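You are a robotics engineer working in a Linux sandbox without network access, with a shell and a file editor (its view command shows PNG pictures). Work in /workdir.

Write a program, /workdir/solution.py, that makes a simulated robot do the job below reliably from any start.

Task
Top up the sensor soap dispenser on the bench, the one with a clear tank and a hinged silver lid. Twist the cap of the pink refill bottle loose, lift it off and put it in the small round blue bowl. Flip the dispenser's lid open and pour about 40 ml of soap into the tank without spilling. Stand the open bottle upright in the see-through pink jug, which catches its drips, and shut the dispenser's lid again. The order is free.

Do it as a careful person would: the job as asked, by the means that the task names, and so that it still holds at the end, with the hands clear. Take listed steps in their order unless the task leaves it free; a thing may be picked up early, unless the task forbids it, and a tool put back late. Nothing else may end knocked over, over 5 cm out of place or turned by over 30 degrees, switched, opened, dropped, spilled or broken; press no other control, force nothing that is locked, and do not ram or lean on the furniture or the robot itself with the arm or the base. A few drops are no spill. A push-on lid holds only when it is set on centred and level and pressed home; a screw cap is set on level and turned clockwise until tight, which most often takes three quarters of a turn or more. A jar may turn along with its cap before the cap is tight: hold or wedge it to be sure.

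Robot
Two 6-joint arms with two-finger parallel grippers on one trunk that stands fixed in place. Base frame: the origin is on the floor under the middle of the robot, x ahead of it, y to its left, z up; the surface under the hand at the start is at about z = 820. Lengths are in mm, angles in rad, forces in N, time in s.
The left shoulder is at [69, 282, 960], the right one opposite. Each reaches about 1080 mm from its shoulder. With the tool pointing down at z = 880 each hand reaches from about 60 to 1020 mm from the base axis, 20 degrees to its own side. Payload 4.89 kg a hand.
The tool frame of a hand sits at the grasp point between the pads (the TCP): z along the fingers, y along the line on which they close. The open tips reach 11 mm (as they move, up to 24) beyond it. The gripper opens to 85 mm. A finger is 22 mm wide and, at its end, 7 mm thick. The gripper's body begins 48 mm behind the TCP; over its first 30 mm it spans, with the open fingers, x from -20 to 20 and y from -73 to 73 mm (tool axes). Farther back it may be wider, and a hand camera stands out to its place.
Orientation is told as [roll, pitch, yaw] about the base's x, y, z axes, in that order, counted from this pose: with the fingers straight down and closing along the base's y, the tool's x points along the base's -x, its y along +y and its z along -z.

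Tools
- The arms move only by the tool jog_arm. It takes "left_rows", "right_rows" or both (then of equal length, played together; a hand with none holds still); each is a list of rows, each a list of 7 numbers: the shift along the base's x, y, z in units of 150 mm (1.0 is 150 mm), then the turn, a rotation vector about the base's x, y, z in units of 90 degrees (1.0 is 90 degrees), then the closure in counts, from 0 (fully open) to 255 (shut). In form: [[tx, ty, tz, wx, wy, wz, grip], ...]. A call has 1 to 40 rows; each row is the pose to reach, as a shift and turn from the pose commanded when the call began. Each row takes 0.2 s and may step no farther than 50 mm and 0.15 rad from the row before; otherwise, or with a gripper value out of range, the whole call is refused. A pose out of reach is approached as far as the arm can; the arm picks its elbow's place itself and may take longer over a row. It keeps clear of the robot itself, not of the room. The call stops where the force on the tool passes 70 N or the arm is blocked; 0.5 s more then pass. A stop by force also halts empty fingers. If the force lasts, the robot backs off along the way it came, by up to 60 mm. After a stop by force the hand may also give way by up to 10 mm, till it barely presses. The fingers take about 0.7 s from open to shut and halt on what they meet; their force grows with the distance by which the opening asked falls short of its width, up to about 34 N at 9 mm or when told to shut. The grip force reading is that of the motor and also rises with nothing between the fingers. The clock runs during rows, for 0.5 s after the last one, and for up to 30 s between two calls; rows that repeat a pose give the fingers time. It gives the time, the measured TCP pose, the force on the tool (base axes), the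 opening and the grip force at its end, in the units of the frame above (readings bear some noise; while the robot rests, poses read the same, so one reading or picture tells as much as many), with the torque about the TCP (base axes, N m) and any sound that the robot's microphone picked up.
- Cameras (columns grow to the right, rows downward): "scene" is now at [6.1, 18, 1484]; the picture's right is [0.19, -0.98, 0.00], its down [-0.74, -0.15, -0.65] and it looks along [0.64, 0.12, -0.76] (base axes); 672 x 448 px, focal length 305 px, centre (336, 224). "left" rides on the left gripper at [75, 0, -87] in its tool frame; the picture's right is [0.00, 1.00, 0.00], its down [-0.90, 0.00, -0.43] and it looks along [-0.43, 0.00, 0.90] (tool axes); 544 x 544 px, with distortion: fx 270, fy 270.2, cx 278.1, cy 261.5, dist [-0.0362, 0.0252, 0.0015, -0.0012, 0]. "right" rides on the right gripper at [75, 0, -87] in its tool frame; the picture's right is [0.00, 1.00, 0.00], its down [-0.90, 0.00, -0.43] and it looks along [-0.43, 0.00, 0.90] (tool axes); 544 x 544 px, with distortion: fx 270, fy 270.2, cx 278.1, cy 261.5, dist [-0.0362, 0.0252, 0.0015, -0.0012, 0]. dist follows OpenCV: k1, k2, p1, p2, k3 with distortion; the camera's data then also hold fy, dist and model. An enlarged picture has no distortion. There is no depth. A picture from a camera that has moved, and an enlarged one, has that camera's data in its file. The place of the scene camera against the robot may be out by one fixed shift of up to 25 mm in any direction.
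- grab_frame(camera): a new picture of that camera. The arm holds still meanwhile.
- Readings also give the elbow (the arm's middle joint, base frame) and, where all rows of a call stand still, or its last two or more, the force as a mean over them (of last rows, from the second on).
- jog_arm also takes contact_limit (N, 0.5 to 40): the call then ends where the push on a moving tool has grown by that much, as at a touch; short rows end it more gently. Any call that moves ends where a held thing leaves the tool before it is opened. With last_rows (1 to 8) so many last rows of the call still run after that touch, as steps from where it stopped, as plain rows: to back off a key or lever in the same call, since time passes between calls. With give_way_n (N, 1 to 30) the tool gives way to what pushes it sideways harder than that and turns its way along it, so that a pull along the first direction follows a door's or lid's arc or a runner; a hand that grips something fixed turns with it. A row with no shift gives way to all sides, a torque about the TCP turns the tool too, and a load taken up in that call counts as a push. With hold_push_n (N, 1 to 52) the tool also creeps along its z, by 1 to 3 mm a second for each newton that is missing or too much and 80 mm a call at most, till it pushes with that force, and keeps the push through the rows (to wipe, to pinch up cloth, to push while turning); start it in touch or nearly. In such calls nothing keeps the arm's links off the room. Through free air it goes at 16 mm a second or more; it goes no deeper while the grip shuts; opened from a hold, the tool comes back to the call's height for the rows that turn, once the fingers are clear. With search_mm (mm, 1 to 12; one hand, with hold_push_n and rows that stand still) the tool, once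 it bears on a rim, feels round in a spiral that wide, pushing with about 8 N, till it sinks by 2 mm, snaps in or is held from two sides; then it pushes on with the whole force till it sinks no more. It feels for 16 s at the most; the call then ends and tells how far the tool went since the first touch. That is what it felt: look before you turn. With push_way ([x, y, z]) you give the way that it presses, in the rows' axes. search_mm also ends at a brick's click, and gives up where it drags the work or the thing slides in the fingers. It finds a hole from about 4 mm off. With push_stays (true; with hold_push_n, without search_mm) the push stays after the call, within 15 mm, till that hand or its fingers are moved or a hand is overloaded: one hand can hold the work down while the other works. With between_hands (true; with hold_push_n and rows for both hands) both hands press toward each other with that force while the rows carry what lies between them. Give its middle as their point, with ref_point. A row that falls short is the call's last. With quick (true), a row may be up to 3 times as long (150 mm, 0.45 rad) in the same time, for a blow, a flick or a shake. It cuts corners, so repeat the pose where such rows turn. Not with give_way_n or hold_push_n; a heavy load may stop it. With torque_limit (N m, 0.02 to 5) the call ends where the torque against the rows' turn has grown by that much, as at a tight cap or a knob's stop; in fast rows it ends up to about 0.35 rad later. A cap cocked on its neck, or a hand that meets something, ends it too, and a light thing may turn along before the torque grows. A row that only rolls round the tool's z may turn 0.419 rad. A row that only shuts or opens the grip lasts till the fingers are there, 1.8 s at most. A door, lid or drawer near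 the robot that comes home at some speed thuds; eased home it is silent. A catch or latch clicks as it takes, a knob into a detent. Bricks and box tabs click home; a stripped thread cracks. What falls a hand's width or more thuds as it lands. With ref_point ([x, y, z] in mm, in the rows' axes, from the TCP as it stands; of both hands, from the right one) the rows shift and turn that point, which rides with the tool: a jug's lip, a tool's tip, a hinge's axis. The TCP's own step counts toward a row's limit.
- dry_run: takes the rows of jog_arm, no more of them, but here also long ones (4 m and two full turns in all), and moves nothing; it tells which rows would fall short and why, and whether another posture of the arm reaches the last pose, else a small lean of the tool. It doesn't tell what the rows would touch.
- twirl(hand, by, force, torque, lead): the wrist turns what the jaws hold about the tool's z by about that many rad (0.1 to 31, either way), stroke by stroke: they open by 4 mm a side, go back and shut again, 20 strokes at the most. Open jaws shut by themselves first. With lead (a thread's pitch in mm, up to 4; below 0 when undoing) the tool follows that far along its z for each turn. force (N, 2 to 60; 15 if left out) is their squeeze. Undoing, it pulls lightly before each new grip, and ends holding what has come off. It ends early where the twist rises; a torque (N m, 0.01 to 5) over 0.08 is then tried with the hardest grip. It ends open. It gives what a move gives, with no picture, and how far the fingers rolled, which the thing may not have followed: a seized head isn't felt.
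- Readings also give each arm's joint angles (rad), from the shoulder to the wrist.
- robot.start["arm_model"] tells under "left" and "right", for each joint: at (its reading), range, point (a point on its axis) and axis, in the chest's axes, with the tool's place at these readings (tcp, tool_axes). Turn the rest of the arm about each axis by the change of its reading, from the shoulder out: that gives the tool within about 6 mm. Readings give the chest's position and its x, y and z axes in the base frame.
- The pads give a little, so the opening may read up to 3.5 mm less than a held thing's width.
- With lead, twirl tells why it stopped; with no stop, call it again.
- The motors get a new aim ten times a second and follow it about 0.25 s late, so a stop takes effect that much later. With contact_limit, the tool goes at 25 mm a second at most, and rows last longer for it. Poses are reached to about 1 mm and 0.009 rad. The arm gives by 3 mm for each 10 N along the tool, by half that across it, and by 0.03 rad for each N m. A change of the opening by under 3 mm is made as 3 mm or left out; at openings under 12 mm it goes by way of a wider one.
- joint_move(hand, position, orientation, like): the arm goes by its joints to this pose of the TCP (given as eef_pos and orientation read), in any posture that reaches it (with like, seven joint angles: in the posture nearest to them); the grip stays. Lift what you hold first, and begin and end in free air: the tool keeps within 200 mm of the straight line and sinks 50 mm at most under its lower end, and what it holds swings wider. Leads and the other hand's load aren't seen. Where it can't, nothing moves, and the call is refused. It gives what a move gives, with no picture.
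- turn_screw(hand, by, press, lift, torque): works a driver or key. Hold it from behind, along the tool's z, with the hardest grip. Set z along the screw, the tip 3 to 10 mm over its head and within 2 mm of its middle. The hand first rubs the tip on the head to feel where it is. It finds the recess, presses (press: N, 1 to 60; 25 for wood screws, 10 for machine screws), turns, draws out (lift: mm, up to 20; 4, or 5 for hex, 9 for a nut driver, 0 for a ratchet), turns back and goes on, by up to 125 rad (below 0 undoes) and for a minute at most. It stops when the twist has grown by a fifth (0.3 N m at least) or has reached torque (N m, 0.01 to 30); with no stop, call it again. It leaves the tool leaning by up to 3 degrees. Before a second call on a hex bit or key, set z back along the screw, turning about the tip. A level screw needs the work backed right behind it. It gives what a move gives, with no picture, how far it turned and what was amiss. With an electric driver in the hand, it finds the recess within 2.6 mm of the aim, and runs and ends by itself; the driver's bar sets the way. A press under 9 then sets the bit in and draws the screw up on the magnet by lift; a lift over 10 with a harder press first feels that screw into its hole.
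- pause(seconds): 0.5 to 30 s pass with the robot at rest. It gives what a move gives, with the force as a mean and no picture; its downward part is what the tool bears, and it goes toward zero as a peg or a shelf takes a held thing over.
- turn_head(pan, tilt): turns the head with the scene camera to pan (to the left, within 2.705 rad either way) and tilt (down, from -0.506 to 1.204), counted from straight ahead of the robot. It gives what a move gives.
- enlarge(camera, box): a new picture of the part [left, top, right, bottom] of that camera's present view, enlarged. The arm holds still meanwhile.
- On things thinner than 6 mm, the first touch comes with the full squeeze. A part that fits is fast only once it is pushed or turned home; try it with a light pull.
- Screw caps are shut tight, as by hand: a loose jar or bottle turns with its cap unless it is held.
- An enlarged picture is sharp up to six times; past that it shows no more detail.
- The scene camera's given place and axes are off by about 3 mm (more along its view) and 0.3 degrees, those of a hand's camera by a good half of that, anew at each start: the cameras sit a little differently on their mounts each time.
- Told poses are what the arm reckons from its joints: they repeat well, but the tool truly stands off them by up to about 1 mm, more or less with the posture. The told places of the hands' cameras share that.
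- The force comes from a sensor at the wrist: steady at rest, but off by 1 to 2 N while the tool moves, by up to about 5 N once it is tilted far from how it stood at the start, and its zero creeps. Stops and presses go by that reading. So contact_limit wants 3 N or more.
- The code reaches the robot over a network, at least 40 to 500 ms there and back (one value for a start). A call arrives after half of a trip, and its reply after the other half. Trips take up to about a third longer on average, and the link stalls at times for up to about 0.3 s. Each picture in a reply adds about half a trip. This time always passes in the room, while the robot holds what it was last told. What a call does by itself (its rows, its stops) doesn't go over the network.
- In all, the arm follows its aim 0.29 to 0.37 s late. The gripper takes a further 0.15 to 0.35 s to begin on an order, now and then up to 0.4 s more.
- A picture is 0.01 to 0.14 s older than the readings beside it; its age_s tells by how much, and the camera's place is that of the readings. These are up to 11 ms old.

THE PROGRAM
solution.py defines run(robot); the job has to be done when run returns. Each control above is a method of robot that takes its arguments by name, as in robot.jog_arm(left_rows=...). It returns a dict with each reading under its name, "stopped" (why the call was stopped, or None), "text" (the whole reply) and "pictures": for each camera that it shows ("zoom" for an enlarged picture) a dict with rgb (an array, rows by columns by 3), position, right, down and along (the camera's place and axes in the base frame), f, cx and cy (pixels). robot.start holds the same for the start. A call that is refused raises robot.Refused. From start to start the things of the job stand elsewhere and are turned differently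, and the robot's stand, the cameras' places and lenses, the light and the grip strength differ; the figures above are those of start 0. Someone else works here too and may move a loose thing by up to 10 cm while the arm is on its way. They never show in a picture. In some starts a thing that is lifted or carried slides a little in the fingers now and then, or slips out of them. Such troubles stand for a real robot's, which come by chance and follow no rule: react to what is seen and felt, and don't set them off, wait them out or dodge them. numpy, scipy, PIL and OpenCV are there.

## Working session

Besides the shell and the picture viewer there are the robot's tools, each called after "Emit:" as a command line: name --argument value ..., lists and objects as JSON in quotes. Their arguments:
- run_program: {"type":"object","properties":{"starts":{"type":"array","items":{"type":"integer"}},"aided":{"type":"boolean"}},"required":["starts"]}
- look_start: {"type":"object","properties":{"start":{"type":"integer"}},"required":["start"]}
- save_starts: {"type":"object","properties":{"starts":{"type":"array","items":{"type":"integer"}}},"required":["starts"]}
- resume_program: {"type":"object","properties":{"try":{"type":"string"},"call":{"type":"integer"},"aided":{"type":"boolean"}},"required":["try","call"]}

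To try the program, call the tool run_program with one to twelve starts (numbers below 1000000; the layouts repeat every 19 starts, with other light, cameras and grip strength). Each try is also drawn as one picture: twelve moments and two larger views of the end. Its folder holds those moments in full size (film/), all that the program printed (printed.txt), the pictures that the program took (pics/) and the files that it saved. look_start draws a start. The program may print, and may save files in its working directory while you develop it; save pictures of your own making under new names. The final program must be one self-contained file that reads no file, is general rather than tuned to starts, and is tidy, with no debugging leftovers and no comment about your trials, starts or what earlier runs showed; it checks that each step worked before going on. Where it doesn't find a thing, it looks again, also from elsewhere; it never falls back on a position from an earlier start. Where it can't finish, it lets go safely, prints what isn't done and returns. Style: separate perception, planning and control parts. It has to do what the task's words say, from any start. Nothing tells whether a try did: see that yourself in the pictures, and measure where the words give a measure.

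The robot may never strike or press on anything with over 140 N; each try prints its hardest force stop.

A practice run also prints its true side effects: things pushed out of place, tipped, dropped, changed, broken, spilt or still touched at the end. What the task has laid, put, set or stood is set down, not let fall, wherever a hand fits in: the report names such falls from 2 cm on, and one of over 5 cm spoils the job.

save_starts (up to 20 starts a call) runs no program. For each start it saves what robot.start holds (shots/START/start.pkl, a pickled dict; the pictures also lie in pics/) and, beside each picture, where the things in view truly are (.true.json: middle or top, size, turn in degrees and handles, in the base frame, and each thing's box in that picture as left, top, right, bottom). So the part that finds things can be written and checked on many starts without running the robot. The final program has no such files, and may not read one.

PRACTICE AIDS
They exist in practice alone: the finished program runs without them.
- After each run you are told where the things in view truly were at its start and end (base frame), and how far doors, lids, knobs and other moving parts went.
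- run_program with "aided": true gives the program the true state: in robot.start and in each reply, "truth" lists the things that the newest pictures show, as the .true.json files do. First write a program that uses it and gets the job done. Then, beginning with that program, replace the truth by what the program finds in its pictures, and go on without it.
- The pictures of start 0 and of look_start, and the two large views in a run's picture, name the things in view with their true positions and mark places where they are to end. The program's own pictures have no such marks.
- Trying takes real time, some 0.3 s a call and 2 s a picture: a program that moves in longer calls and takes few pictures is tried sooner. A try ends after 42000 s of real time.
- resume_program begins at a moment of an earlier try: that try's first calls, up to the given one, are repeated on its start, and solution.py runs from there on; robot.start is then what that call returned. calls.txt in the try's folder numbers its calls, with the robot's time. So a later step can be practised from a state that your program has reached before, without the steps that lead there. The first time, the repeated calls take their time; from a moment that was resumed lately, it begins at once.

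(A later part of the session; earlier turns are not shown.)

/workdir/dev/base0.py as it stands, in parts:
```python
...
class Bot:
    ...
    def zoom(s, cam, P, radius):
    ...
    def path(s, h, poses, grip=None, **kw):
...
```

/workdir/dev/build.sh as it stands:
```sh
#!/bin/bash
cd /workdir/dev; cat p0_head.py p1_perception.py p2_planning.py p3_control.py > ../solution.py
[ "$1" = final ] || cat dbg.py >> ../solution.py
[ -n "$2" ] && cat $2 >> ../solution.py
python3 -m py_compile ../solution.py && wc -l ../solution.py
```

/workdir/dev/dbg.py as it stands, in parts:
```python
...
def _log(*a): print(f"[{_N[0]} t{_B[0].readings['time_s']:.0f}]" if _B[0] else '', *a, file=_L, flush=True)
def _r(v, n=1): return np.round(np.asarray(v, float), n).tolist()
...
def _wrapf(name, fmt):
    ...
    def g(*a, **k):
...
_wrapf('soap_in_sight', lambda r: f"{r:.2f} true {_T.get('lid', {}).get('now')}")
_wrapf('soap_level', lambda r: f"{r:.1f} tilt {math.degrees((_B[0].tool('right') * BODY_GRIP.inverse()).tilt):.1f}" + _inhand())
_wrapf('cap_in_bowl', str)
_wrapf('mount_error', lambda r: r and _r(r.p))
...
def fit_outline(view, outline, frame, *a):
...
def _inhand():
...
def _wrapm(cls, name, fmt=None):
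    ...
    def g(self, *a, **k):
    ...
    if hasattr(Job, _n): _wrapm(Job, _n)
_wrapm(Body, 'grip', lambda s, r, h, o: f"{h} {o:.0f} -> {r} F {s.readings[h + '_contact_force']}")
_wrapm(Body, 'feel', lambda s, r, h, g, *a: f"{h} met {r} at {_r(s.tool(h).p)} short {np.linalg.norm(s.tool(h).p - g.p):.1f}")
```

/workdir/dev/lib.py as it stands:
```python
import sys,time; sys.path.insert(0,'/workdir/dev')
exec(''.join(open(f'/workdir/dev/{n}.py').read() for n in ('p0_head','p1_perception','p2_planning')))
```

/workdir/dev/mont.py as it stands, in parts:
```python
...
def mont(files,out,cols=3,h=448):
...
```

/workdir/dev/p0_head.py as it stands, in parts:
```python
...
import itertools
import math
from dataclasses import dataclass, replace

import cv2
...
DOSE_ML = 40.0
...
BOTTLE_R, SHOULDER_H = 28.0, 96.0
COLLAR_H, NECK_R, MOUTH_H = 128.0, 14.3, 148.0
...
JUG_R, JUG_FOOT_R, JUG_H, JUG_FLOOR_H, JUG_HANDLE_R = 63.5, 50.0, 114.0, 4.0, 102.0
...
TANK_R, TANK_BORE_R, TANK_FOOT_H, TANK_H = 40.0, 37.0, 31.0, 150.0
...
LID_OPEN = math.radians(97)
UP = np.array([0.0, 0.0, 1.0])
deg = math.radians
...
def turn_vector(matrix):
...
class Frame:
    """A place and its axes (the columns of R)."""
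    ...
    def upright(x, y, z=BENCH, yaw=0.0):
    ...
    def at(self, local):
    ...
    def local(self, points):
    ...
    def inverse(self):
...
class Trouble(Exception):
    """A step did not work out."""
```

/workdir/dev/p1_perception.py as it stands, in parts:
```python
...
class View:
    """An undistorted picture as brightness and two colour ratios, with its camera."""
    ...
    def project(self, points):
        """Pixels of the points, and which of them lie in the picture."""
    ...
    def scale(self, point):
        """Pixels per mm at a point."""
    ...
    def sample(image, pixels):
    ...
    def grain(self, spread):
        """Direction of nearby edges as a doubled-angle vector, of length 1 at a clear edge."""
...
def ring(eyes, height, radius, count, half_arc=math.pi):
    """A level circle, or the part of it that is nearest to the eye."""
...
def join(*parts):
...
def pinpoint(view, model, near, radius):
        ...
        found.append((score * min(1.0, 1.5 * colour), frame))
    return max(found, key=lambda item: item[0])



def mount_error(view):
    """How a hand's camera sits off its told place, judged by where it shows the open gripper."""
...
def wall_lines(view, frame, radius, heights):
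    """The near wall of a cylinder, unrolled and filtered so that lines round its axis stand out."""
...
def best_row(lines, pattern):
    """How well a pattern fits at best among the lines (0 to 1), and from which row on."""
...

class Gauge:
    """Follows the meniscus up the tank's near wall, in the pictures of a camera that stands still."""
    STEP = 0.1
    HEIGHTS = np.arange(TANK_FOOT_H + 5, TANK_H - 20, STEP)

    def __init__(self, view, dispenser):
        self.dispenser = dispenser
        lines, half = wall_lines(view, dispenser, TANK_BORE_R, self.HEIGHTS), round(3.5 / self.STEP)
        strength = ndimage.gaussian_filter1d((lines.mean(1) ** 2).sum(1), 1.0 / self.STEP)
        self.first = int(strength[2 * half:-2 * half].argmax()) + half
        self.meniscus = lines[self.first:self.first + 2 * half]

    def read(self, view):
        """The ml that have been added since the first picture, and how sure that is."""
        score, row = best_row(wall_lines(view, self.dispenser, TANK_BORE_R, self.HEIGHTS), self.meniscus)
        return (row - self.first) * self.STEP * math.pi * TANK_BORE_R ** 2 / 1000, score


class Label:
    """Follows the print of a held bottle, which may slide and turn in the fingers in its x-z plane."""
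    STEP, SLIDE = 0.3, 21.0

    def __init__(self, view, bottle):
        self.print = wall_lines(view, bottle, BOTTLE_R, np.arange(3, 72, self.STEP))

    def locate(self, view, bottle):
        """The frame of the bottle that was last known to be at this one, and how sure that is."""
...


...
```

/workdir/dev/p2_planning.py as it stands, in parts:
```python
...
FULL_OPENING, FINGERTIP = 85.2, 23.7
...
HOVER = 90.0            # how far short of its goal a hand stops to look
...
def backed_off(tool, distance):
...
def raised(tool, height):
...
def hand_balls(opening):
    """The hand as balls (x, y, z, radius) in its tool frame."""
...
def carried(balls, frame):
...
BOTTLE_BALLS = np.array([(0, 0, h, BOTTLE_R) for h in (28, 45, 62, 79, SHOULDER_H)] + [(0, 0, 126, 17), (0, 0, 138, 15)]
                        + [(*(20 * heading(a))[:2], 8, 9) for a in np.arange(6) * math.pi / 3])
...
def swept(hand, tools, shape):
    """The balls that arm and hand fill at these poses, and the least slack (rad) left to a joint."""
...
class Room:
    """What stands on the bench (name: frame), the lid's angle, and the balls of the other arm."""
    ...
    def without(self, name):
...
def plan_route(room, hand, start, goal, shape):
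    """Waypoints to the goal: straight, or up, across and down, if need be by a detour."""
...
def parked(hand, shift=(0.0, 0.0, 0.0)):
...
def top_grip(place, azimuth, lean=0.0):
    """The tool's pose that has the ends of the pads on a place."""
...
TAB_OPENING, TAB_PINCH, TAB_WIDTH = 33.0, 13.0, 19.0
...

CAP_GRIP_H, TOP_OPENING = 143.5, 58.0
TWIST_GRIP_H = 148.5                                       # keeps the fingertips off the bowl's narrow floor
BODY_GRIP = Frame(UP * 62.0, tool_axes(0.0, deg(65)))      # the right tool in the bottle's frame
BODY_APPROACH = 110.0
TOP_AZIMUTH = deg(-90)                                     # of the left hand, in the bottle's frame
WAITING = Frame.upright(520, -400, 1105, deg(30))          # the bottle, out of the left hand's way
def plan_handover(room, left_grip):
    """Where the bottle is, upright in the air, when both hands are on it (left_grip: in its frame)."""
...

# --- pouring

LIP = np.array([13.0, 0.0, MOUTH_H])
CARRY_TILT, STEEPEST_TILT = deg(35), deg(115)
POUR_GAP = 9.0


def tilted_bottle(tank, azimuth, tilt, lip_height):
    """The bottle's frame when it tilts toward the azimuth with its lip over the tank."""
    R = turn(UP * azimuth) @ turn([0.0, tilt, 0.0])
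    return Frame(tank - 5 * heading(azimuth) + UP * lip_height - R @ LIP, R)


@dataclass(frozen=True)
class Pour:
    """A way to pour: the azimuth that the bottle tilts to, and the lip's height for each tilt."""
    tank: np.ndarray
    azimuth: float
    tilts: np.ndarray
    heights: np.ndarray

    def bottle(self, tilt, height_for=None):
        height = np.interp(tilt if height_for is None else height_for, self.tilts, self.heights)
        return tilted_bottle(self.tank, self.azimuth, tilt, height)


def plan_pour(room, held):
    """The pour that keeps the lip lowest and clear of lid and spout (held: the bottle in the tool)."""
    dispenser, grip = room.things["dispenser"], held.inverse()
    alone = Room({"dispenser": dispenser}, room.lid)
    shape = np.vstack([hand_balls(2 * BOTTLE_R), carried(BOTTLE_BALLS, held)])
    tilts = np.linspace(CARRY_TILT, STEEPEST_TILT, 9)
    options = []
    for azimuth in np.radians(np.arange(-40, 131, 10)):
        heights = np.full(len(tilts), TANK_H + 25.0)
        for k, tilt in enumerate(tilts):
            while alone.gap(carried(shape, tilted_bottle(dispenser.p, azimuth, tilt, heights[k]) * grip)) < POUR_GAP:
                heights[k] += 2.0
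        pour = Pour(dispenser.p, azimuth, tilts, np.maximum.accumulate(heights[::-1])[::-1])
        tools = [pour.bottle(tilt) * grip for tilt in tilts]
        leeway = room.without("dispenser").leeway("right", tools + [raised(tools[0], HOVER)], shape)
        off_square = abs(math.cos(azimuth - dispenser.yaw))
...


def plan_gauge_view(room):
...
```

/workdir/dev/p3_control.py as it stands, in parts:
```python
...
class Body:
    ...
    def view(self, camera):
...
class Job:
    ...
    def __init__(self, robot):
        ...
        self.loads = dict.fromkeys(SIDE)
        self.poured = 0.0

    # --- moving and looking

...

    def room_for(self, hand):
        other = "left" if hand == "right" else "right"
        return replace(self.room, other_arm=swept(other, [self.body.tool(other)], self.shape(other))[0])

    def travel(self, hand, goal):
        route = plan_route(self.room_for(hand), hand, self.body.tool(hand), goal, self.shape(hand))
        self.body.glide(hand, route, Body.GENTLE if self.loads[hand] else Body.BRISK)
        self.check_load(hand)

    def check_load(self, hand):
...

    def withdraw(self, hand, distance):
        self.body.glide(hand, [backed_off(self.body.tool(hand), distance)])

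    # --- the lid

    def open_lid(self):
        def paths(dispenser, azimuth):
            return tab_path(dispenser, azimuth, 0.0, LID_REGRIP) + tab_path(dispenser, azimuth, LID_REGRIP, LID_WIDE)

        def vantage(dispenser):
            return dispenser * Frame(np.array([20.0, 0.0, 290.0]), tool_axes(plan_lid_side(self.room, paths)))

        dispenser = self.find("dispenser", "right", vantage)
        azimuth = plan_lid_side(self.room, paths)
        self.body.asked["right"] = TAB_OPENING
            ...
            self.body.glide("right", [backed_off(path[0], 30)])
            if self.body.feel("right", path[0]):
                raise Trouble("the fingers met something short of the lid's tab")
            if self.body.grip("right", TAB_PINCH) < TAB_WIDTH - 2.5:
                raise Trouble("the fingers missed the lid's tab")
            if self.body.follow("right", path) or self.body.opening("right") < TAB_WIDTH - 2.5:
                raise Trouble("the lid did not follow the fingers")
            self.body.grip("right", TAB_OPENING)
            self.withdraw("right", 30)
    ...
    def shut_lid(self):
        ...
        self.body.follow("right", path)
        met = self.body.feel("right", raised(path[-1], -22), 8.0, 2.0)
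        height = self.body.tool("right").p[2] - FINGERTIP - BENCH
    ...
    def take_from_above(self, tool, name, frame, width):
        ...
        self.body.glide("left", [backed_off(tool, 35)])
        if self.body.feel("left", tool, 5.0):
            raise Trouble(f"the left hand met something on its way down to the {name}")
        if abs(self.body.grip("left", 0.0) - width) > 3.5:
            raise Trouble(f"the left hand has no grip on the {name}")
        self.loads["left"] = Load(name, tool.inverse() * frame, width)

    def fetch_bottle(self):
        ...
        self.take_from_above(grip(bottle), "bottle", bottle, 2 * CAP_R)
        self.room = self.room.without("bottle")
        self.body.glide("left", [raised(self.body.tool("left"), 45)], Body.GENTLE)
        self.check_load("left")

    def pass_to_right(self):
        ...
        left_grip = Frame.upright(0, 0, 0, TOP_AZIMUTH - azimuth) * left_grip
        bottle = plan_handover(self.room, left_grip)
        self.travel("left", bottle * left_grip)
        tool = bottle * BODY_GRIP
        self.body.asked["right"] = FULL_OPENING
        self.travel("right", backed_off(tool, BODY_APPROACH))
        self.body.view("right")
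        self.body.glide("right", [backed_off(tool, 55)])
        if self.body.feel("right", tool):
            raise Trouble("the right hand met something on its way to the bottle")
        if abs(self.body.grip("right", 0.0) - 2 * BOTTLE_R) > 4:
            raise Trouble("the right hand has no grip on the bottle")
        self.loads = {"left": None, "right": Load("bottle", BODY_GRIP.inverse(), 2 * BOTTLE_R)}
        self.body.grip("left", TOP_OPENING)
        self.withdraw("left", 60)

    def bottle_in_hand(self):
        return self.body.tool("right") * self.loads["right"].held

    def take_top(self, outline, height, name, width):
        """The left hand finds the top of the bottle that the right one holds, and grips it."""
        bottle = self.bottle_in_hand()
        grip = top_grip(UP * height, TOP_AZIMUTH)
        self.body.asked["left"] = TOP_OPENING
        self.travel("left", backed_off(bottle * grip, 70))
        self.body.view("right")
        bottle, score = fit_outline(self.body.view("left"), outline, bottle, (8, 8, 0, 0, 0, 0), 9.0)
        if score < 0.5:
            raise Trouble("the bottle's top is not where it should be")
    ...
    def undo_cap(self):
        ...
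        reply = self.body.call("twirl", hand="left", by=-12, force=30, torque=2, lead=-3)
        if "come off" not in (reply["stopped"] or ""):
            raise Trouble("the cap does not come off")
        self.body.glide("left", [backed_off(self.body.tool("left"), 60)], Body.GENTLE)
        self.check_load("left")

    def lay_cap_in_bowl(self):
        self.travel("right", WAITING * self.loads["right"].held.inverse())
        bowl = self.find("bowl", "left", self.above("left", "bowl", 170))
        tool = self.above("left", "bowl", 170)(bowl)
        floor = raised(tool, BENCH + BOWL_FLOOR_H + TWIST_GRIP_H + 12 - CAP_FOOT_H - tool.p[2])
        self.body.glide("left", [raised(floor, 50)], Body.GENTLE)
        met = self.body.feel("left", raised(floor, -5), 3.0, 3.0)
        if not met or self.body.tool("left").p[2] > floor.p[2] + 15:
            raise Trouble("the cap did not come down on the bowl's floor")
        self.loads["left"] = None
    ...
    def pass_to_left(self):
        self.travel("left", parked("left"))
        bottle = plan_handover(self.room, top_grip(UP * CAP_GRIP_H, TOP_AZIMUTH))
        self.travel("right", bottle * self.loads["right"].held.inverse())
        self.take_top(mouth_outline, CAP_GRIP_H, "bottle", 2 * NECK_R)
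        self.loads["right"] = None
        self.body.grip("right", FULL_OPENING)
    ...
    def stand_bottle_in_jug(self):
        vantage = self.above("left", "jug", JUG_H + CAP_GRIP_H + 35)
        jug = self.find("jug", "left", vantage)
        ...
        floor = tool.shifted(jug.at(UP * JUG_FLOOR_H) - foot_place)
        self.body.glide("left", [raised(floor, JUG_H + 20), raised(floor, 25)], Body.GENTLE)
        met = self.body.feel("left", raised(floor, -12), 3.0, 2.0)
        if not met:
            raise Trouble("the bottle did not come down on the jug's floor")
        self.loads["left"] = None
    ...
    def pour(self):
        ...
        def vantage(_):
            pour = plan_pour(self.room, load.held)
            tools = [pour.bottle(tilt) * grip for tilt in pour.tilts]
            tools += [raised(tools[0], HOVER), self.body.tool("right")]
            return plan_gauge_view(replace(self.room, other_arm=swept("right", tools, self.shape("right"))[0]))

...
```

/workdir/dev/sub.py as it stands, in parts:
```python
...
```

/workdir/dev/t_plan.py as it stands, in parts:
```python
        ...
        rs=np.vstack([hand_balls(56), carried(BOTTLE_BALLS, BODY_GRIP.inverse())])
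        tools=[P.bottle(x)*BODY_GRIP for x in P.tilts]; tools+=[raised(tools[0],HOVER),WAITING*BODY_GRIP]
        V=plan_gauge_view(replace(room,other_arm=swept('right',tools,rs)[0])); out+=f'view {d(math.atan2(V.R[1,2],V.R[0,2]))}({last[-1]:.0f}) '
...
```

View /workdir/runs/016_start7/film.png

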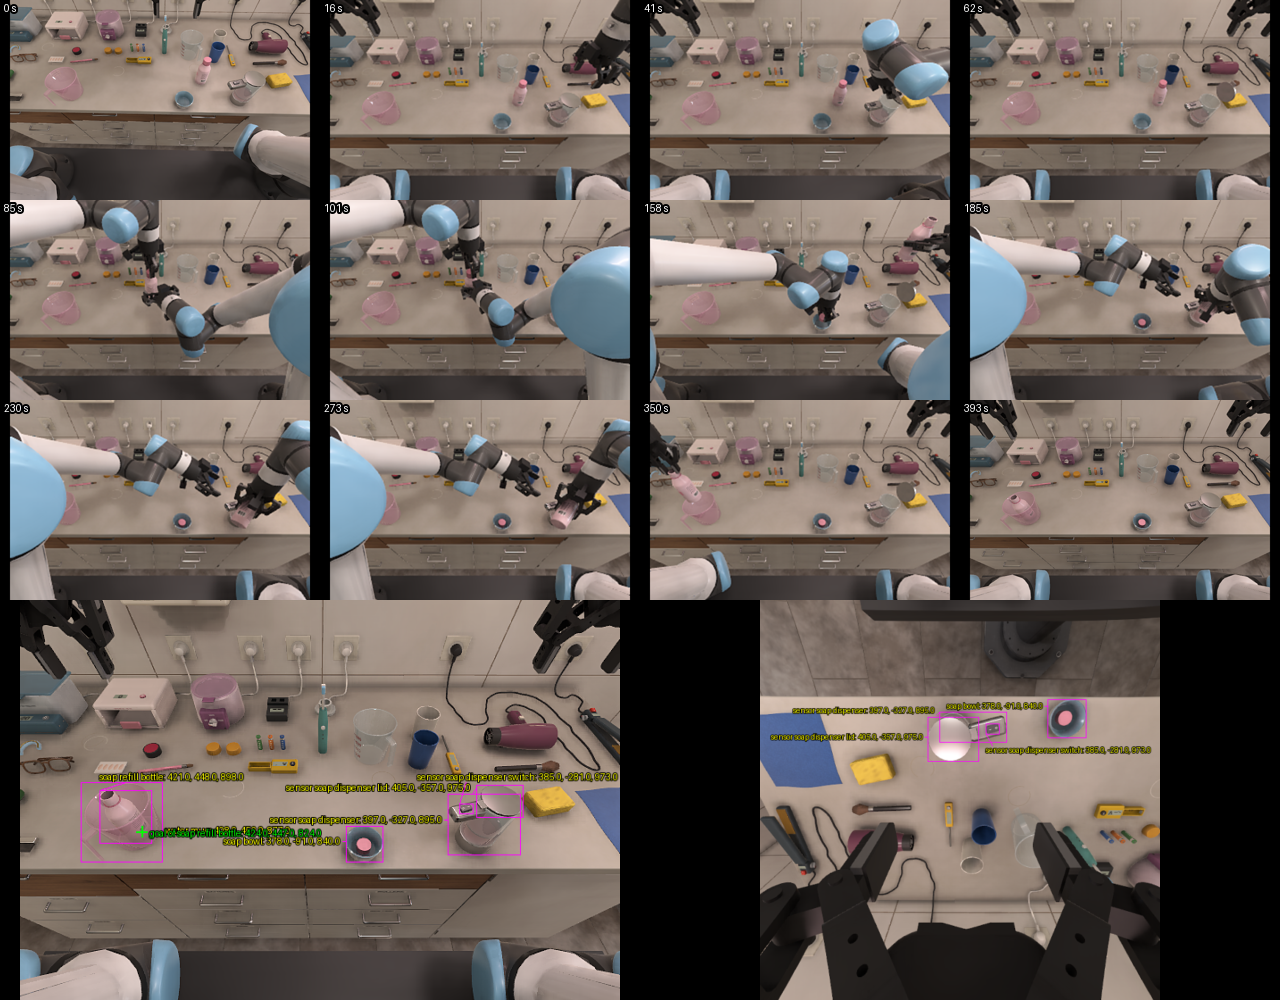

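```bash
cd /workdir/dev && cp p3_control.py p3_old.py && python3 - <<'E'
from sub import sub
sub('p1_perception.py',
("""    return max(found, key=lambda item: item[0])



def mount_error""","""    return max(found, key=lambda item: item[0])


def mount_error"""),
("""        self.meniscus = lines[self.first:self.first + 2 * half]

""","""        self.meniscus = lines[self.first:self.first + 2 * half]
        self.stand = self._stand(view, 0)

    def _stand(self, view, margin):
        corners = view.project(self.dispenser.at(ring(self.dispenser.local(view.eye)[None], 0.0, TANK_R + 5, 9, deg(90))[0][0]
                                                 + UP * np.array([0, TANK_FOOT_H - 5])[:, None, None]))[0].reshape(-1, 2)
        low, high = corners.min(0).astype(int) - margin, corners.max(0).astype(int) + margin
        pixels = np.dstack(np.meshgrid(np.arange(low[0], high[0]), np.arange(low[1], high[1])))
        return view.sample(view.grain(1.0), pixels)

    def tank_in_place(self, view):
        \"\"\"How well the dispenser's stand matches that of the first picture, in the same place (0 to 1).\"\"\"
        return float(cv2.matchTemplate(self._stand(view, 3), self.stand, cv2.TM_CCORR_NORMED).max())

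"""))
E
cat > t_gauge.py <<'E'
from ov import *
for run in sys.argv[1:]:
    log=open(run+'/log.txt').read(); m=re.search(r'pinpoint open dispenser score \S+ \[(\S+), (\S+)\]',log)
    if not m: continue
    D=Frame.upright(float(m[1]),float(m[2])); fs=sorted(glob.glob(run+'/pics/*zoom.png'))
    if not fs: continue
    vs=[View(load(f),None,np.zeros(3,np.float32)) for f in fs]; g=Gauge(vs[0],D); r=np.array([g.read(v) for v in vs])
    print(run[-12:],'first',round(TANK_FOOT_H+5+g.first*.1+3.5,1),'minsure',r[:,1].min().round(2),' '.join(f'{x:.1f}' for x in r[:,0] if abs(x)>0.5))
    print('  inplace',np.round([g.tank_in_place(v) for v in vs],2).tolist())
    p=load(fs[-2]); out=[]
    for sh in ((6,0),(0,6),(12,0),(0,12),(40,0),(0,40)):
        q=dict(p); q['rgb']=np.roll(p['rgb'],sh,(0,1)); out.append(round(g.tank_in_place(View(q,None,np.zeros(3,np.float32))),2))
    print('  shifted',out,'px/mm',vs[0].scale(D.p).round(2))
E
python3 t_gauge.py ../runs/016_start*; ls ../runs/016_start7/pics | head -30
```

```text
s/016_start2 first 55.8 minsure 0.87 1.3 6.0 9.0 12.5 15.1 16.8 19.8 22.4 24.9 25.8 28.0 29.2 31.8 34.0 35.7 37.8 37.8
  inplace [1.0, 0.61, 0.58, 0.6, 0.59, 0.59, 0.6, 0.56, 0.6, 0.62, 0.61, 0.6, 0.62, 0.59, 0.56, 0.58, 0.59, 0.59, 0.54, 0.58, 0.6, 0.59, 0.55, 0.58, 0.58, 0.56, 0.57, 0.62, 0.64, 0.62]
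  shifted [0.42, 0.57, 0.33, 0.47, 0.1, 0.27] px/mm 3.08
s/016_start7 first 55.6 minsure 0.79 0.9 0.9 0.9 0.9 2.2 6.0 7.7 15.5 21.1 25.4 29.2 32.3 34.4 36.6 37.8 40.0 51.6 55.9 56.3
  inplace [1.0, 0.85, 0.84, 0.84, 0.85, 0.83, 0.83, 0.84, 0.83, 0.85, 0.82, 0.84, 0.81, 0.82, 0.82, 0.81, 0.82, 0.81, 0.82, 0.82, 0.83, 0.82, 0.79, 0.82, 0.83, 0.82, 0.81, 0.81, 0.81, 0.82, 0.85]
  shifted [0.6, 0.74, 0.52, 0.61, 0.13, 0.41] px/mm 3.09
s/016_start8 first 54.5 minsure 0.8 0.9 5.6 7.7 11.2 13.3 15.5 17.6 19.8 21.1 23.7 25.4 26.7 29.2 31.0 32.7 35.7 37.0 37.8
  inplace [1.0, 0.58, 0.57, 0.6, 0.59, 0.57, 0.54, 0.55, 0.57, 0.53, 0.54, 0.6, 0.56, 0.54, 0.56, 0.58, 0.53, 0.54, 0.57, 0.55, 0.59, 0.56, 0.54, 0.54, 0.58, 0.53, 0.59, 0.58, 0.59, 0.58, 0.56]
  shifted [0.49, 0.52, 0.4, 0.44, 0.14, 0.27] px/mm 3.07
000_left.json
000_left.png
000_right.json
000_right.png
000_scene.json
000_scene.png
005_scene.json
005_scene.png
006_left.json
006_left.png
007_right.json
007_right.png
010_right.json
010_right.png
031_right.json
031_right.png
035_left.json
035_left.png
045_right.json
045_right.png
055_right.json
055_right.png
056_left.json
056_left.png
070_left.json
070_left.png
077_left.json
077_left.png
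079_left.json
079_left.png
```

```bash
cd /workdir/dev && python3 - <<'E'
from ov import *
from mont import mont
fs=[]
for r in ('2','7','8'):
    z=sorted(glob.glob(f'../runs/016_start{r}/pics/*zoom.png')); fs+=[z[0],z[-2]]
mont(fs,'../v/a.png',3,420)
E
```

```text
(no output)
```

View /workdir/v/a.png

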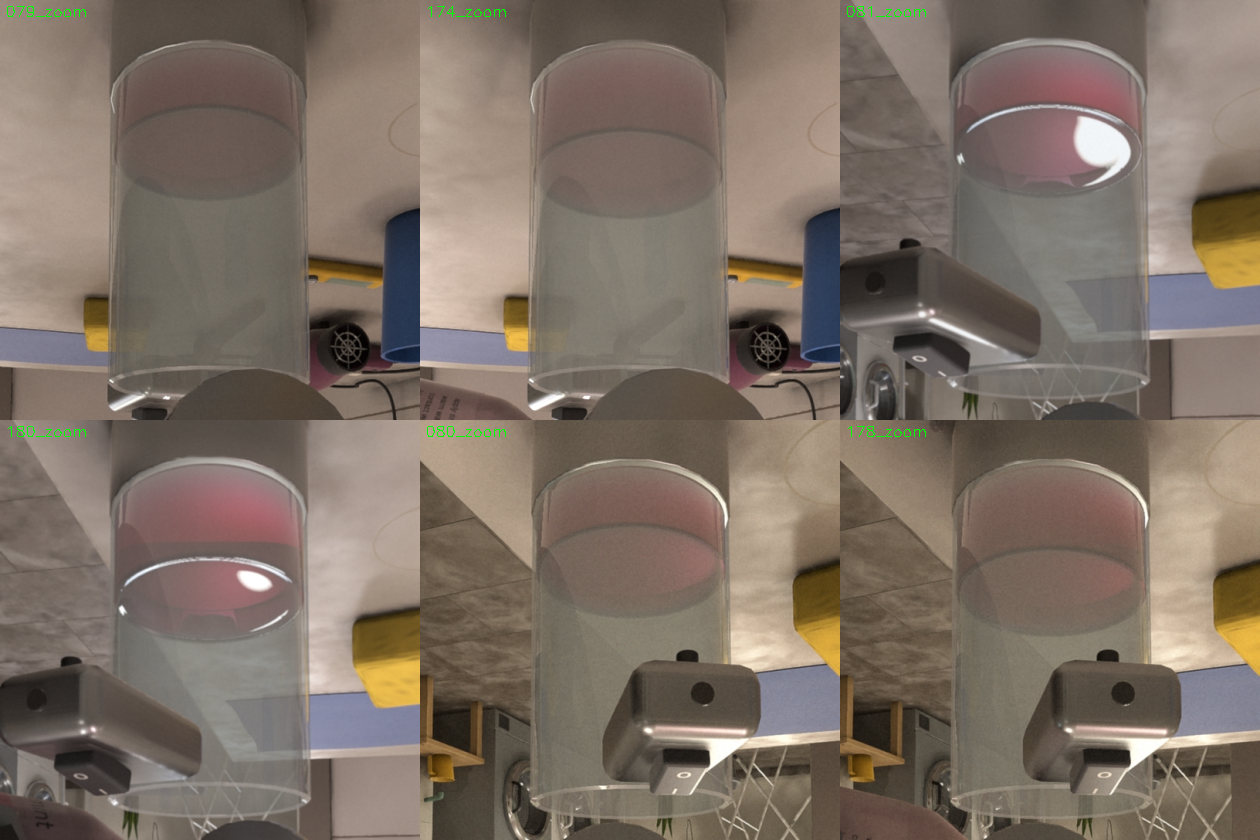

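```bash
cd /workdir/dev && python3 - <<'E'
import re
s=open('p1_perception.py').read()
a=s.index("class Gauge:"); b=s.index("class Label:")
s=s[:a]+'''class Gauge:
    """Follows the meniscus up the tank's near wall, in the pictures of a camera that stands still."""
    STEP = 0.1
    LEVELS = np.arange(TANK_FOOT_H + 8, TANK_H - 20, STEP)

    def __init__(self, view, dispenser):
        self.dispenser = dispenser
        lines, half = wall_lines(view, dispenser, TANK_BORE_R, self.LEVELS), round(3.5 / self.STEP)
        strength = ndimage.gaussian_filter1d((lines.mean(1) ** 2).sum(1), 1.0 / self.STEP)
        self.first = int(strength[2 * half:-2 * half].argmax()) + half
        self.meniscus = lines[self.first:self.first + 2 * half]
        self.foot = self._foot(view, 7.0)

    def _foot(self, view, reach):
        return wall_lines(view, self.dispenser, TANK_R, TANK_FOOT_H + np.arange(-reach, reach, self.STEP))

    def tank_in_place(self, view):
        return best_row(self._foot(view, 7.5), self.foot)[0] > 0.55

    def read(self, view):
        """The ml that have been added since the first picture, and how sure that is."""
        score, row = best_row(wall_lines(view, self.dispenser, TANK_BORE_R, self.LEVELS), self.meniscus)
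        return (row - self.first) * self.STEP * math.pi * TANK_BORE_R ** 2 / 1000, score


'''+s[b:]
open('p1_perception.py','w').write(s)
s=open('t_gauge.py').read()
s=s.replace("g.tank_in_place(v)","best_row(g._foot(v,7.5),g.foot)[0]").replace("g.tank_in_place(View(q,None,np.zeros(3,np.float32)))","best_row(g._foot(View(q,None,np.zeros(3,np.float32)),7.5),g.foot)[0]").replace("TANK_FOOT_H+5+","TANK_FOOT_H+8+")
open('t_gauge.py','w').write(s)
E
python3 t_gauge.py ../runs/016_start*
```

```text
s/016_start2 first 55.8 minsure 0.87 1.3 6.0 9.0 12.5 15.1 16.8 19.8 22.4 24.9 25.8 28.0 29.2 31.8 34.0 35.7 37.8 37.8
  inplace [0.99, 0.9, 0.91, 0.9, 0.89, 0.91, 0.89, 0.88, 0.89, 0.89, 0.88, 0.9, 0.9, 0.89, 0.89, 0.88, 0.89, 0.88, 0.87, 0.87, 0.85, 0.86, 0.84, 0.83, 0.82, 0.81, 0.88, 0.87, 0.88, 0.89]
  shifted [-0.23, 0.23, 0.14, 0.01, 0.04, 0.01] px/mm 3.08
s/016_start7 first 55.6 minsure 0.79 0.9 0.9 0.9 0.9 2.2 6.0 7.7 15.5 21.1 25.4 29.2 32.3 34.4 36.6 37.8 40.0 51.6 55.9 56.3
  inplace [0.99, 0.96, 0.96, 0.97, 0.97, 0.97, 0.97, 0.97, 0.96, 0.97, 0.96, 0.96, 0.93, 0.91, 0.94, 0.91, 0.92, 0.91, 0.92, 0.92, 0.92, 0.9, 0.9, 0.89, 0.9, 0.91, 0.91, 0.9, 0.92, 0.91, 0.93]
  shifted [-0.24, 0.37, 0.25, 0.1, 0.03, 0.07] px/mm 3.09
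s/016_start8 first 54.5 minsure 0.8 0.9 5.6 7.7 11.2 13.3 15.5 17.6 19.8 21.1 23.7 25.4 26.7 29.2 31.0 32.7 35.7 37.0 37.8
  inplace [1.0, 0.92, 0.91, 0.92, 0.92, 0.91, 0.91, 0.92, 0.92, 0.91, 0.91, 0.91, 0.91, 0.91, 0.91, 0.91, 0.91, 0.91, 0.91, 0.91, 0.89, 0.89, 0.88, 0.87, 0.85, 0.86, 0.83, 0.9, 0.91, 0.9, 0.91]
  shifted [-0.19, 0.38, 0.13, 0.08, 0.07, 0.09] px/mm 3.07
```

```bash
cd /workdir/dev && python3 - <<'E'
from sub import sub
sub('p2_planning.py',
('''def plan_pour(room, held):
    """The pour that keeps the lip lowest and clear of lid and spout (held: the bottle in the tool)."""
    dispenser, grip = room.things["dispenser"], held.inverse()
    alone = Room({"dispenser": dispenser}, room.lid)
    shape = np.vstack([hand_balls(2 * BOTTLE_R), carried(BOTTLE_BALLS, held)])
    tilts = np.linspace(CARRY_TILT, STEEPEST_TILT, 9)
    options = []
    for azimuth in np.radians(np.arange(-40, 131, 10)):
''','''def plan_pour(room, held, azimuths=POUR_AZIMUTHS):
    """The pour that keeps the lip lowest and clear of lid and spout (held: the bottle in the tool)."""
    dispenser, grip = room.things["dispenser"], held.inverse()
    alone = Room({"dispenser": dispenser}, room.lid)
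    shape = np.vstack([hand_balls(2 * BOTTLE_R), carried(BOTTLE_BALLS, held)])
    tilts = np.linspace(CARRY_TILT, STEEPEST_TILT, 9)
    options = []
    for azimuth in azimuths:
'''),
('''CARRY_TILT, STEEPEST_TILT = deg(35), deg(115)
POUR_GAP = 9.0
''','''CARRY_TILT, FIRST_TILT, STEEPEST_TILT = deg(35), deg(56), deg(115)
REST = deg(8)                       # how far the bottle tips back between two doses
POUR_AZIMUTHS = np.radians(np.arange(-40, 131, 10))
POUR_GAP = 9.0
'''),
('''    """A way to pour: the azimuth that the bottle tilts to, and the lip's height for each tilt."""
    tank: np.ndarray
    azimuth: float
    tilts: np.ndarray
    heights: np.ndarray

    def bottle(self, tilt, height_for=None):
        height = np.interp(tilt if height_for is None else height_for, self.tilts, self.heights)
        return tilted_bottle(self.tank, self.azimuth, tilt, height)
''','''    """A way to pour: the azimuth that the bottle tilts to, and the lip's height for each tilt."""
    tank: np.ndarray
    grip: Frame
    azimuth: float
    tilts: np.ndarray
    heights: np.ndarray

    def tool(self, tilt, height_for=None):
        height = np.interp(tilt if height_for is None else height_for, self.tilts, self.heights)
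        return tilted_bottle(self.tank, self.azimuth, tilt, height) * self.grip

    def dose(self, tilt, dwell):
        """The poses that tip the bottle from rest to the tilt, stay there, and tip it back."""
        return [self.tool(t, tilt - REST) for t in [tilt - REST / 2, tilt - REST / 8] + [tilt] * dwell + [tilt - REST]]
'''),
('''        pour = Pour(dispenser.p, azimuth, tilts, np.maximum.accumulate(heights[::-1])[::-1])
        tools = [pour.bottle(tilt) * grip for tilt in tilts]
''','''        pour = Pour(dispenser.p, grip, azimuth, tilts, np.maximum.accumulate(heights[::-1])[::-1])
        tools = [pour.tool(tilt) for tilt in tilts]
'''),
('''CAP_GRIP_H, TOP_OPENING = 143.5, 58.0
''','''CAP_GRIP_H, NECK_GRIP_H, TOP_OPENING = 143.5, 142.0, 58.0
'''))
sub('t_plan.py',("tools=[P.bottle(x)*BODY_GRIP for x in P.tilts]","tools=[P.tool(x) for x in P.tilts]"))

s=open('p3_control.py').read()
a=s.index("    # --- pouring")
s=s[:a]+'''    # --- pouring

    def pour(self):
        def vantage(_):
            pour = plan_pour(self.room, self.loads["right"].held)
            tools = [pour.tool(tilt) for tilt in pour.tilts]
            tools += [raised(tools[0], HOVER), self.body.tool("right")]
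            return plan_gauge_view(replace(self.room, other_arm=swept("right", tools, self.shape("right"))[0]))

        def tank_view():
            return self.body.close_view("left", wide, dispenser.at(UP * 80), 85)

        self.follow_slide()
        self.body.asked["left"] = FULL_OPENING
        dispenser = self.find("dispenser", "left", vantage)
        wide = self.body.view("left")
        gauge = Gauge(tank_view(), dispenser)
        pour = plan_pour(self.room, self.loads["right"].held)
        self.travel("right", raised(pour.tool(CARRY_TILT), HOVER))
        try:
            self.give_doses(pour, gauge, tank_view)
        finally:
            self.stop_pouring(pour)

    def give_doses(self, pour, gauge, tank_view):
        """Tips the bottle for a moment at a time, and reads the gauge while it rests."""
        tilt, earlier, dose, resting = FIRST_TILT, self.poured, 0.0, False
        while True:
            if self.follow_slide() or not resting:
                pour = plan_pour(self.room, self.loads["right"].held, [pour.azimuth])
                way_down = [] if resting else [pour.tool(CARRY_TILT)]
                self.body.glide("right", way_down + [pour.tool(tilt - REST)], Body.GENTLE)
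                resting = True
            view = tank_view()
            added, score = gauge.read(view)
            if not gauge.tank_in_place(view) or score < 0.45:
                self.poured += dose
                raise Trouble("the soap's level is out of sight")
            dose, self.poured = earlier + added - self.poured, earlier + added
            if self.poured >= DOSE_ML - 1.5:
                return
            if dose < 2:
                tilt += deg(2.5 if added < 2 else 1)
            if tilt > STEEPEST_TILT:
                raise Trouble("no more soap comes out")
            if self.body.follow("right", pour.dose(tilt, 2 if self.poured < DOSE_ML - 15 else 1)):
                raise Trouble("the bottle was stopped as it tipped")

    def stop_pouring(self, pour):
        """Tips the bottle back with its lip over the tank, and takes it away."""
        if not self.loads["right"]:
            return
        held, tilt = self.loads["right"].held, self.bottle_in_hand().tilt
        pour = plan_pour(self.room, held, [pour.azimuth])
        if tilt > CARRY_TILT + deg(5):
            self.body.follow("right", [pour.tool(t) for t in np.linspace(tilt, CARRY_TILT, 20)[1:]])
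        self.body.glide("right", [raised(pour.tool(CARRY_TILT), HOVER)], Body.GENTLE)
        self.travel("right", WAITING * held.inverse())

    # --- the whole job

    def next_step(self):
        """The step that the state of things calls for, if any."""
        left, right = self.loads["left"], self.loads["right"]
        if self.poured < DOSE_ML - 1.5:
            if self.room.lid < LID_OPEN:
                return self.open_lid
            if not right:
                return self.pass_to_right if left else self.fetch_bottle
            if self.capped:
                return self.undo_cap
            return self.lay_cap_in_bowl if left else self.pour
        if right:
            return self.pass_to_left
        if left:
            return self.stand_bottle_in_jug
        return self.shut_lid if self.room.lid > 0 else None


def run(robot):
    job = Job(robot)
    job.survey(["dispenser", "bottle", "bowl", "jug"])
    troubles = 0
    while troubles < 4 and (step := job.next_step()):
        try:
            step()
        except Trouble as trouble:
            print("Trouble:", trouble)
            troubles += 1
    job.travel("right", parked("right"))
    print(f"{job.poured:.0f} ml poured.")
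'''
open('p3_control.py','w').write(s)
sub('p3_control.py',
('''        self.poured = 0.0

''','''        self.label, self.capped, self.poured = None, True, 0.0

'''),
('''    def withdraw(self, hand, distance):
        self.body.glide(hand, [backed_off(self.body.tool(hand), distance)])
''','''    def withdraw(self, hand, distance):
        self.body.glide(hand, [backed_off(self.body.tool(hand), distance)])

    @contextmanager
    def reaching(self, hand, distance):
        """If what is done in here fails, the hand opens as it was and backs off."""
        opening = self.body.asked[hand]
        try:
            yield
        except Trouble:
            self.body.grip(hand, opening)
            self.withdraw(hand, distance)
            raise
'''),
('''            if self.body.feel("right", path[0]):
                raise Trouble("the fingers met something short of the lid's tab")
            if self.body.grip("right", TAB_PINCH) < TAB_WIDTH - 2.5:
                raise Trouble("the fingers missed the lid's tab")
            if self.body.follow("right", path) or self.body.opening("right") < TAB_WIDTH - 2.5:
                raise Trouble("the lid did not follow the fingers")
''','''            with self.reaching("right", 50):
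                if self.body.feel("right", path[0]):
                    raise Trouble("the fingers met something short of the lid's tab")
                if abs(self.body.grip("right", TAB_PINCH) - TAB_WIDTH) > 3:
                    raise Trouble("the fingers missed the lid's tab")
                if self.body.follow("right", path) or self.body.opening("right") < TAB_WIDTH - 3:
                    raise Trouble("the lid did not follow the fingers")
'''),
('''raised(path[-1], -22), 8.0, 2.0)''','''raised(path[-1], -22), 8.0, 0.8)'''),
('''        if self.body.feel("left", tool, 5.0):
            raise Trouble(f"the left hand met something on its way down to the {name}")
        if abs(self.body.grip("left", 0.0) - width) > 3.5:
            raise Trouble(f"the left hand has no grip on the {name}")
''','''        with self.reaching("left", 60):
            if self.body.feel("left", tool, 5.0):
                raise Trouble(f"the left hand met something on its way down to the {name}")
            if abs(self.body.grip("left", 0.0) - width) > 3.5:
                raise Trouble(f"the left hand has no grip on the {name}")
'''),
('''        self.room = self.room.without("bottle")
        self.body.glide("left", [raised(self.body.tool("left"), 45)], Body.GENTLE)
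        self.check_load("left")
''','''        self.carry("left", [raised(self.body.tool("left"), 45)])
'''),
('''        route = plan_route(self.room_for(hand), hand, self.body.tool(hand), goal, self.shape(hand))
        self.body.glide(hand, route, Body.GENTLE if self.loads[hand] else Body.BRISK)
        self.check_load(hand)
''','''        self.carry(hand, plan_route(self.room_for(hand), hand, self.body.tool(hand), goal, self.shape(hand)))

    def carry(self, hand, route):
        try:
            self.body.glide(hand, route, Body.GENTLE if self.loads[hand] else Body.BRISK)
        finally:
            self.check_load(hand)
'''),
('''        return replace(self.room, other_arm=swept(other, [self.body.tool(other)], self.shape(other))[0])
''','''        return replace(self.bench(), other_arm=swept(other, [self.body.tool(other)], self.shape(other))[0])
'''),
('''    def room_for(self, hand):
''','''    def bench(self):
        """The room without the bottle, if that is in a hand."""
        return self.room.without("bottle") if any(load and load.name == "bottle" for load in self.loads.values()) else self.room

    def room_for(self, hand):
'''),
('''        bottle = plan_handover(self.room, left_grip)
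        self.travel("left", bottle * left_grip)
        tool = bottle * BODY_GRIP
        self.body.asked["right"] = FULL_OPENING
        self.travel("right", backed_off(tool, BODY_APPROACH))
        self.body.view("right")
        self.body.glide("right", [backed_off(tool, 55)])
        if self.body.feel("right", tool):
            raise Trouble("the right hand met something on its way to the bottle")
        if abs(self.body.grip("right", 0.0) - 2 * BOTTLE_R) > 4:
            raise Trouble("the right hand has no grip on the bottle")
        self.loads = {"left": None, "right": Load("bottle", BODY_GRIP.inverse(), 2 * BOTTLE_R)}
        self.body.grip("left", TOP_OPENING)
        self.withdraw("left", 60)

    def bottle_in_hand(self):
        return self.body.tool("right") * self.loads["right"].held
''','''        bottle = plan_handover(self.bench(), left_grip)
        self.travel("left", bottle * left_grip)
        self.body.asked["right"] = FULL_OPENING
        self.travel("right", backed_off(bottle * BODY_GRIP, BODY_APPROACH))
        bottle, score = hanging_bottle(self.body.view("right"), bottle)
        if score < 0.4:
            raise Trouble("the bottle does not hang where it should")
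        tool = bottle * BODY_GRIP
        self.body.glide("right", [backed_off(tool, 55)])
        with self.reaching("right", BODY_APPROACH):
            if self.body.feel("right", tool):
                raise Trouble("the right hand met something on its way to the bottle")
            if abs(self.body.grip("right", 0.0) - 2 * BOTTLE_R) > 4:
                raise Trouble("the right hand has no grip on the bottle")
        self.loads = {"left": None, "right": Load("bottle", BODY_GRIP.inverse(), 2 * BOTTLE_R)}
        self.body.grip("left", TOP_OPENING)
        self.label = Label(self.body.view("right"), self.bottle_in_hand())
        self.withdraw("left", 60)

    def bottle_in_hand(self):
        return self.body.tool("right") * self.loads["right"].held

    def follow_slide(self):
        """Notes where the bottle now sits in the right hand. Tells whether it has slid."""
        view, known = self.body.view("right"), self.bottle_in_hand()
        self.check_load("right")
        bottle, score = self.label.locate(view, known)
        if score < 0.45:
            self.label = Label(view, known)
            return False
        slide = known.inverse() * bottle
        if np.linalg.norm(slide.at(UP * 40) - UP * 40) < 2 and slide.tilt < deg(1.6):
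            return False
        self.loads["right"] = replace(self.loads["right"], held=self.body.tool("right").inverse() * bottle)
        return True
'''),
('''        bottle = self.bottle_in_hand()
        grip = top_grip(UP * height, TOP_AZIMUTH)
        self.body.asked["left"] = TOP_OPENING
        self.travel("left", backed_off(bottle * grip, 70))
        self.body.view("right")
        bottle, score = fit_outline(self.body.view("left"), outline, bottle, (8, 8, 0, 0, 0, 0), 9.0)
''','''        self.follow_slide()
        bottle = self.bottle_in_hand()
        if bottle.tilt > deg(1.5):
            upright = Frame.upright(*bottle.p, bottle.yaw)
            self.carry("right", [upright * self.loads["right"].held.inverse()])
        grip = top_grip(UP * height, TOP_AZIMUTH)
        self.body.asked["left"] = TOP_OPENING
        self.travel("left", backed_off(self.bottle_in_hand() * grip, 70))
        bottle, score = fit_outline(self.body.view("left"), outline, self.bottle_in_hand(), (8, 8, 0, 0, 0, 0), 9.0)
'''),
('''        if "come off" not in (reply["stopped"] or ""):
            raise Trouble("the cap does not come off")
        self.body.glide("left", [backed_off(self.body.tool("left"), 60)], Body.GENTLE)
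        self.check_load("left")
''','''        if "come off" not in (reply["stopped"] or ""):
            self.loads["left"] = None
            self.body.grip("left", TOP_OPENING)
            self.withdraw("left", 60)
            raise Trouble("the cap does not come off")
        self.capped = False
        self.carry("left", [backed_off(self.body.tool("left"), 60)])
'''),
('''        self.body.glide("left", [raised(floor, 50)], Body.GENTLE)
        met = self.body.feel("left", raised(floor, -5), 3.0, 3.0)
        if not met or self.body.tool("left").p[2] > floor.p[2] + 15:
            raise''','''        self.carry("left", [raised(floor, 50)])
        met = self.body.feel("left", raised(floor, -12), 3.0, 3.0)
        self.check_load("left")
        if not met or self.body.tool("left").p[2] > floor.p[2] + 15:
            self.carry("left", [raised(floor, 60)])
            raise'''),
('''plan_handover(self.room, top_grip(UP * CAP_GRIP_H, TOP_AZIMUTH))''','''plan_handover(self.bench(), top_grip(UP * NECK_GRIP_H, TOP_AZIMUTH))'''),
('''self.take_top(mouth_outline, CAP_GRIP_H, "bottle", 2 * NECK_R)
''','''self.take_top(mouth_outline, NECK_GRIP_H, "bottle", 2 * NECK_R)
        self.body.view("left")
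'''),
('''JUG_H + CAP_GRIP_H + 35)''','''JUG_H + NECK_GRIP_H + 35)'''),
('''        self.body.glide("left", [raised(floor, JUG_H + 20), raised(floor, 25)], Body.GENTLE)
        met = self.body.feel("left", raised(floor, -12), 3.0, 2.0)
        if not met:
            raise''','''        self.carry("left", [raised(floor, JUG_H + 20), raised(floor, 30)])
        self.body.view("left")
        met = self.body.feel("left", raised(floor, -12), 3.0, 2.0)
        self.check_load("left")
        if not met:
            self.carry("left", [raised(floor, JUG_H + 30)])
            raise'''),
)
s=open('p3_control.py').read()
a=s.index("    # --- pouring"); s=s[:a]+s[a:].replace("plan_pour(self.room,","plan_pour(self.bench(),").replace("plan_gauge_view(replace(self.room,","plan_gauge_view(replace(self.bench(),")
open('p3_control.py','w').write(s)
sub('p0_head.py',("import math\n","import math\nfrom contextlib import contextmanager\n"))

sub('dbg.py',
('''_wrapf('soap_level', lambda r: f"{r:.1f} tilt {math.degrees((_B[0].tool('right') * BODY_GRIP.inverse()).tilt):.1f}" + _inhand())
''',''),
('''_wrapm(Body, 'grip',''','''_J = [None]
_init = Job.__init__
def _init2(self, robot): _init(self, robot); _J[0] = self
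Job.__init__ = _init2
_wrapm(Gauge, 'read', lambda s, r, v: f"{r[0]:.1f} {r[1]:.2f} tilt {math.degrees(_J[0].bottle_in_hand().tilt) if _J[0].loads['right'] else 0:.0f}")
def _cmp(f):
    if 'bottle' not in _T: return ''
    return f" true-est {_r(f.local(_T['bottle']['centre']) - UP * 74)} tilt {math.degrees(f.tilt):.1f}/{_T['bottle'].get('tilt')}"
_loc = Label.locate
def _loc2(self, view, known):
    f, s = _loc(self, view, known); rel = known.inverse() * f
    big = np.linalg.norm(rel.at(UP * 40) - UP * 40) >= 2 or rel.tilt >= deg(1.6) or s < 0.6
    _log('SLIDE' if big else 'label', f'{s:.2f}', _r(rel.at(UP * 40) - UP * 40), f'{math.degrees(turn_vector(rel.R)[1]):.1f}', _cmp(f)); return f, s
Label.locate = _loc2
_hang = hanging_bottle
def hanging_bottle(view, known, *a):
    f, s = _hang(view, known, *a); rel = known.inverse() * f
    _log('hang', f'{s:.2f}', _r(rel.at(UP * 74) - UP * 74), _r(np.degrees(turn_vector(rel.R))), _cmp(f)); return f, s
_wrapm(Body, 'grip','''))
E
cat > show.sh <<'E'
#!/bin/bash
# compact view of the logs of the newest run call; $1: extra pattern to drop; $2: run number
cd /workdir; n=$(ls runs | tail -1 | cut -d_ -f1); [ -n "$2" ] && n=$2
for d in runs/${n}_*; do echo "## $d"; grep -Ev "survey|mount|gripper_outline|hanging_outline|\] label|grip (right|left) [1-9]|met False|== |STOP jog_arm stopped in row .*force on the tool changed|STOP twirl it has come off${1:+|$1}" $d/log.txt | cut -c1-140 | awk '/\] read /{if ($4>0.5) printf "%s/%s ", $7,$4; next} {print}'; done
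E
./build.sh dev && grep -n "def give_doses" -A28 p3_control.py | head -5
```

```text
1405 ../solution.py
400:    def give_doses(self, pour, gauge, tank_view):
401-        """Tips the bottle for a moment at a time, and reads the gauge while it rests."""
402-        tilt, earlier, dose, resting = FIRST_TILT, self.poured, 0.0, False
403-        while True:
404-            if self.follow_slide() or not resting:
```

```bash
cd /workdir/dev && (python3 -m pyflakes ../solution.py 2>&1 | head); python3 t_plan.py 9 10 11 12 13 14 | cut -c1-220
```

```text
python3.13: No module named pyflakes
 9 lid 180(19) fetch yaw -37 lean 0(30) H [510  50 885] 25(30) r1:1040 pour 70 rel -121 [241 203 193 183 175 175](30) view -60(30) r1 shut 180(15)  0.9s
10 lid 180(30) fetch yaw -38 lean 0(30) H [510  50 885] 25(30) r1:1040 pour 20 rel 99 [241 203 193 183 175 175](30) view -70(30) r1 shut 180(30)  1.0s
11 lid 180(30) fetch yaw -6 lean 0(23) H [510  50 885] 25(30) r1:1040 pour 90 rel -101 [241 203 193 183 175 175](30) view -70(30) r1 shut 180(28)  0.9s
12 lid 180(30) fetch yaw -34 lean 0(30) H [510   0 885] 25(30) r1:1040 pour 50 rel -103 [241 203 193 183 175 175](30) view -70(30) r1 shut 180(30)  1.2s
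13 lid 0(30) fetch yaw -27 lean 0(17) H [560   0 885] 25(30) r1:1040 pour -20 rel -95 [241 203 193 183 179 179](30) view -90(30) r3 shut 0(30)  1.7s
14 lid 0(30) fetch yaw -35 lean 0(30) H [ 510   50 1020] 25(30) r1:1176 pour 50 rel 97 [241 203 193 183 177 177](30) view -70(30) r1 shut 0(30)  2.2s
```

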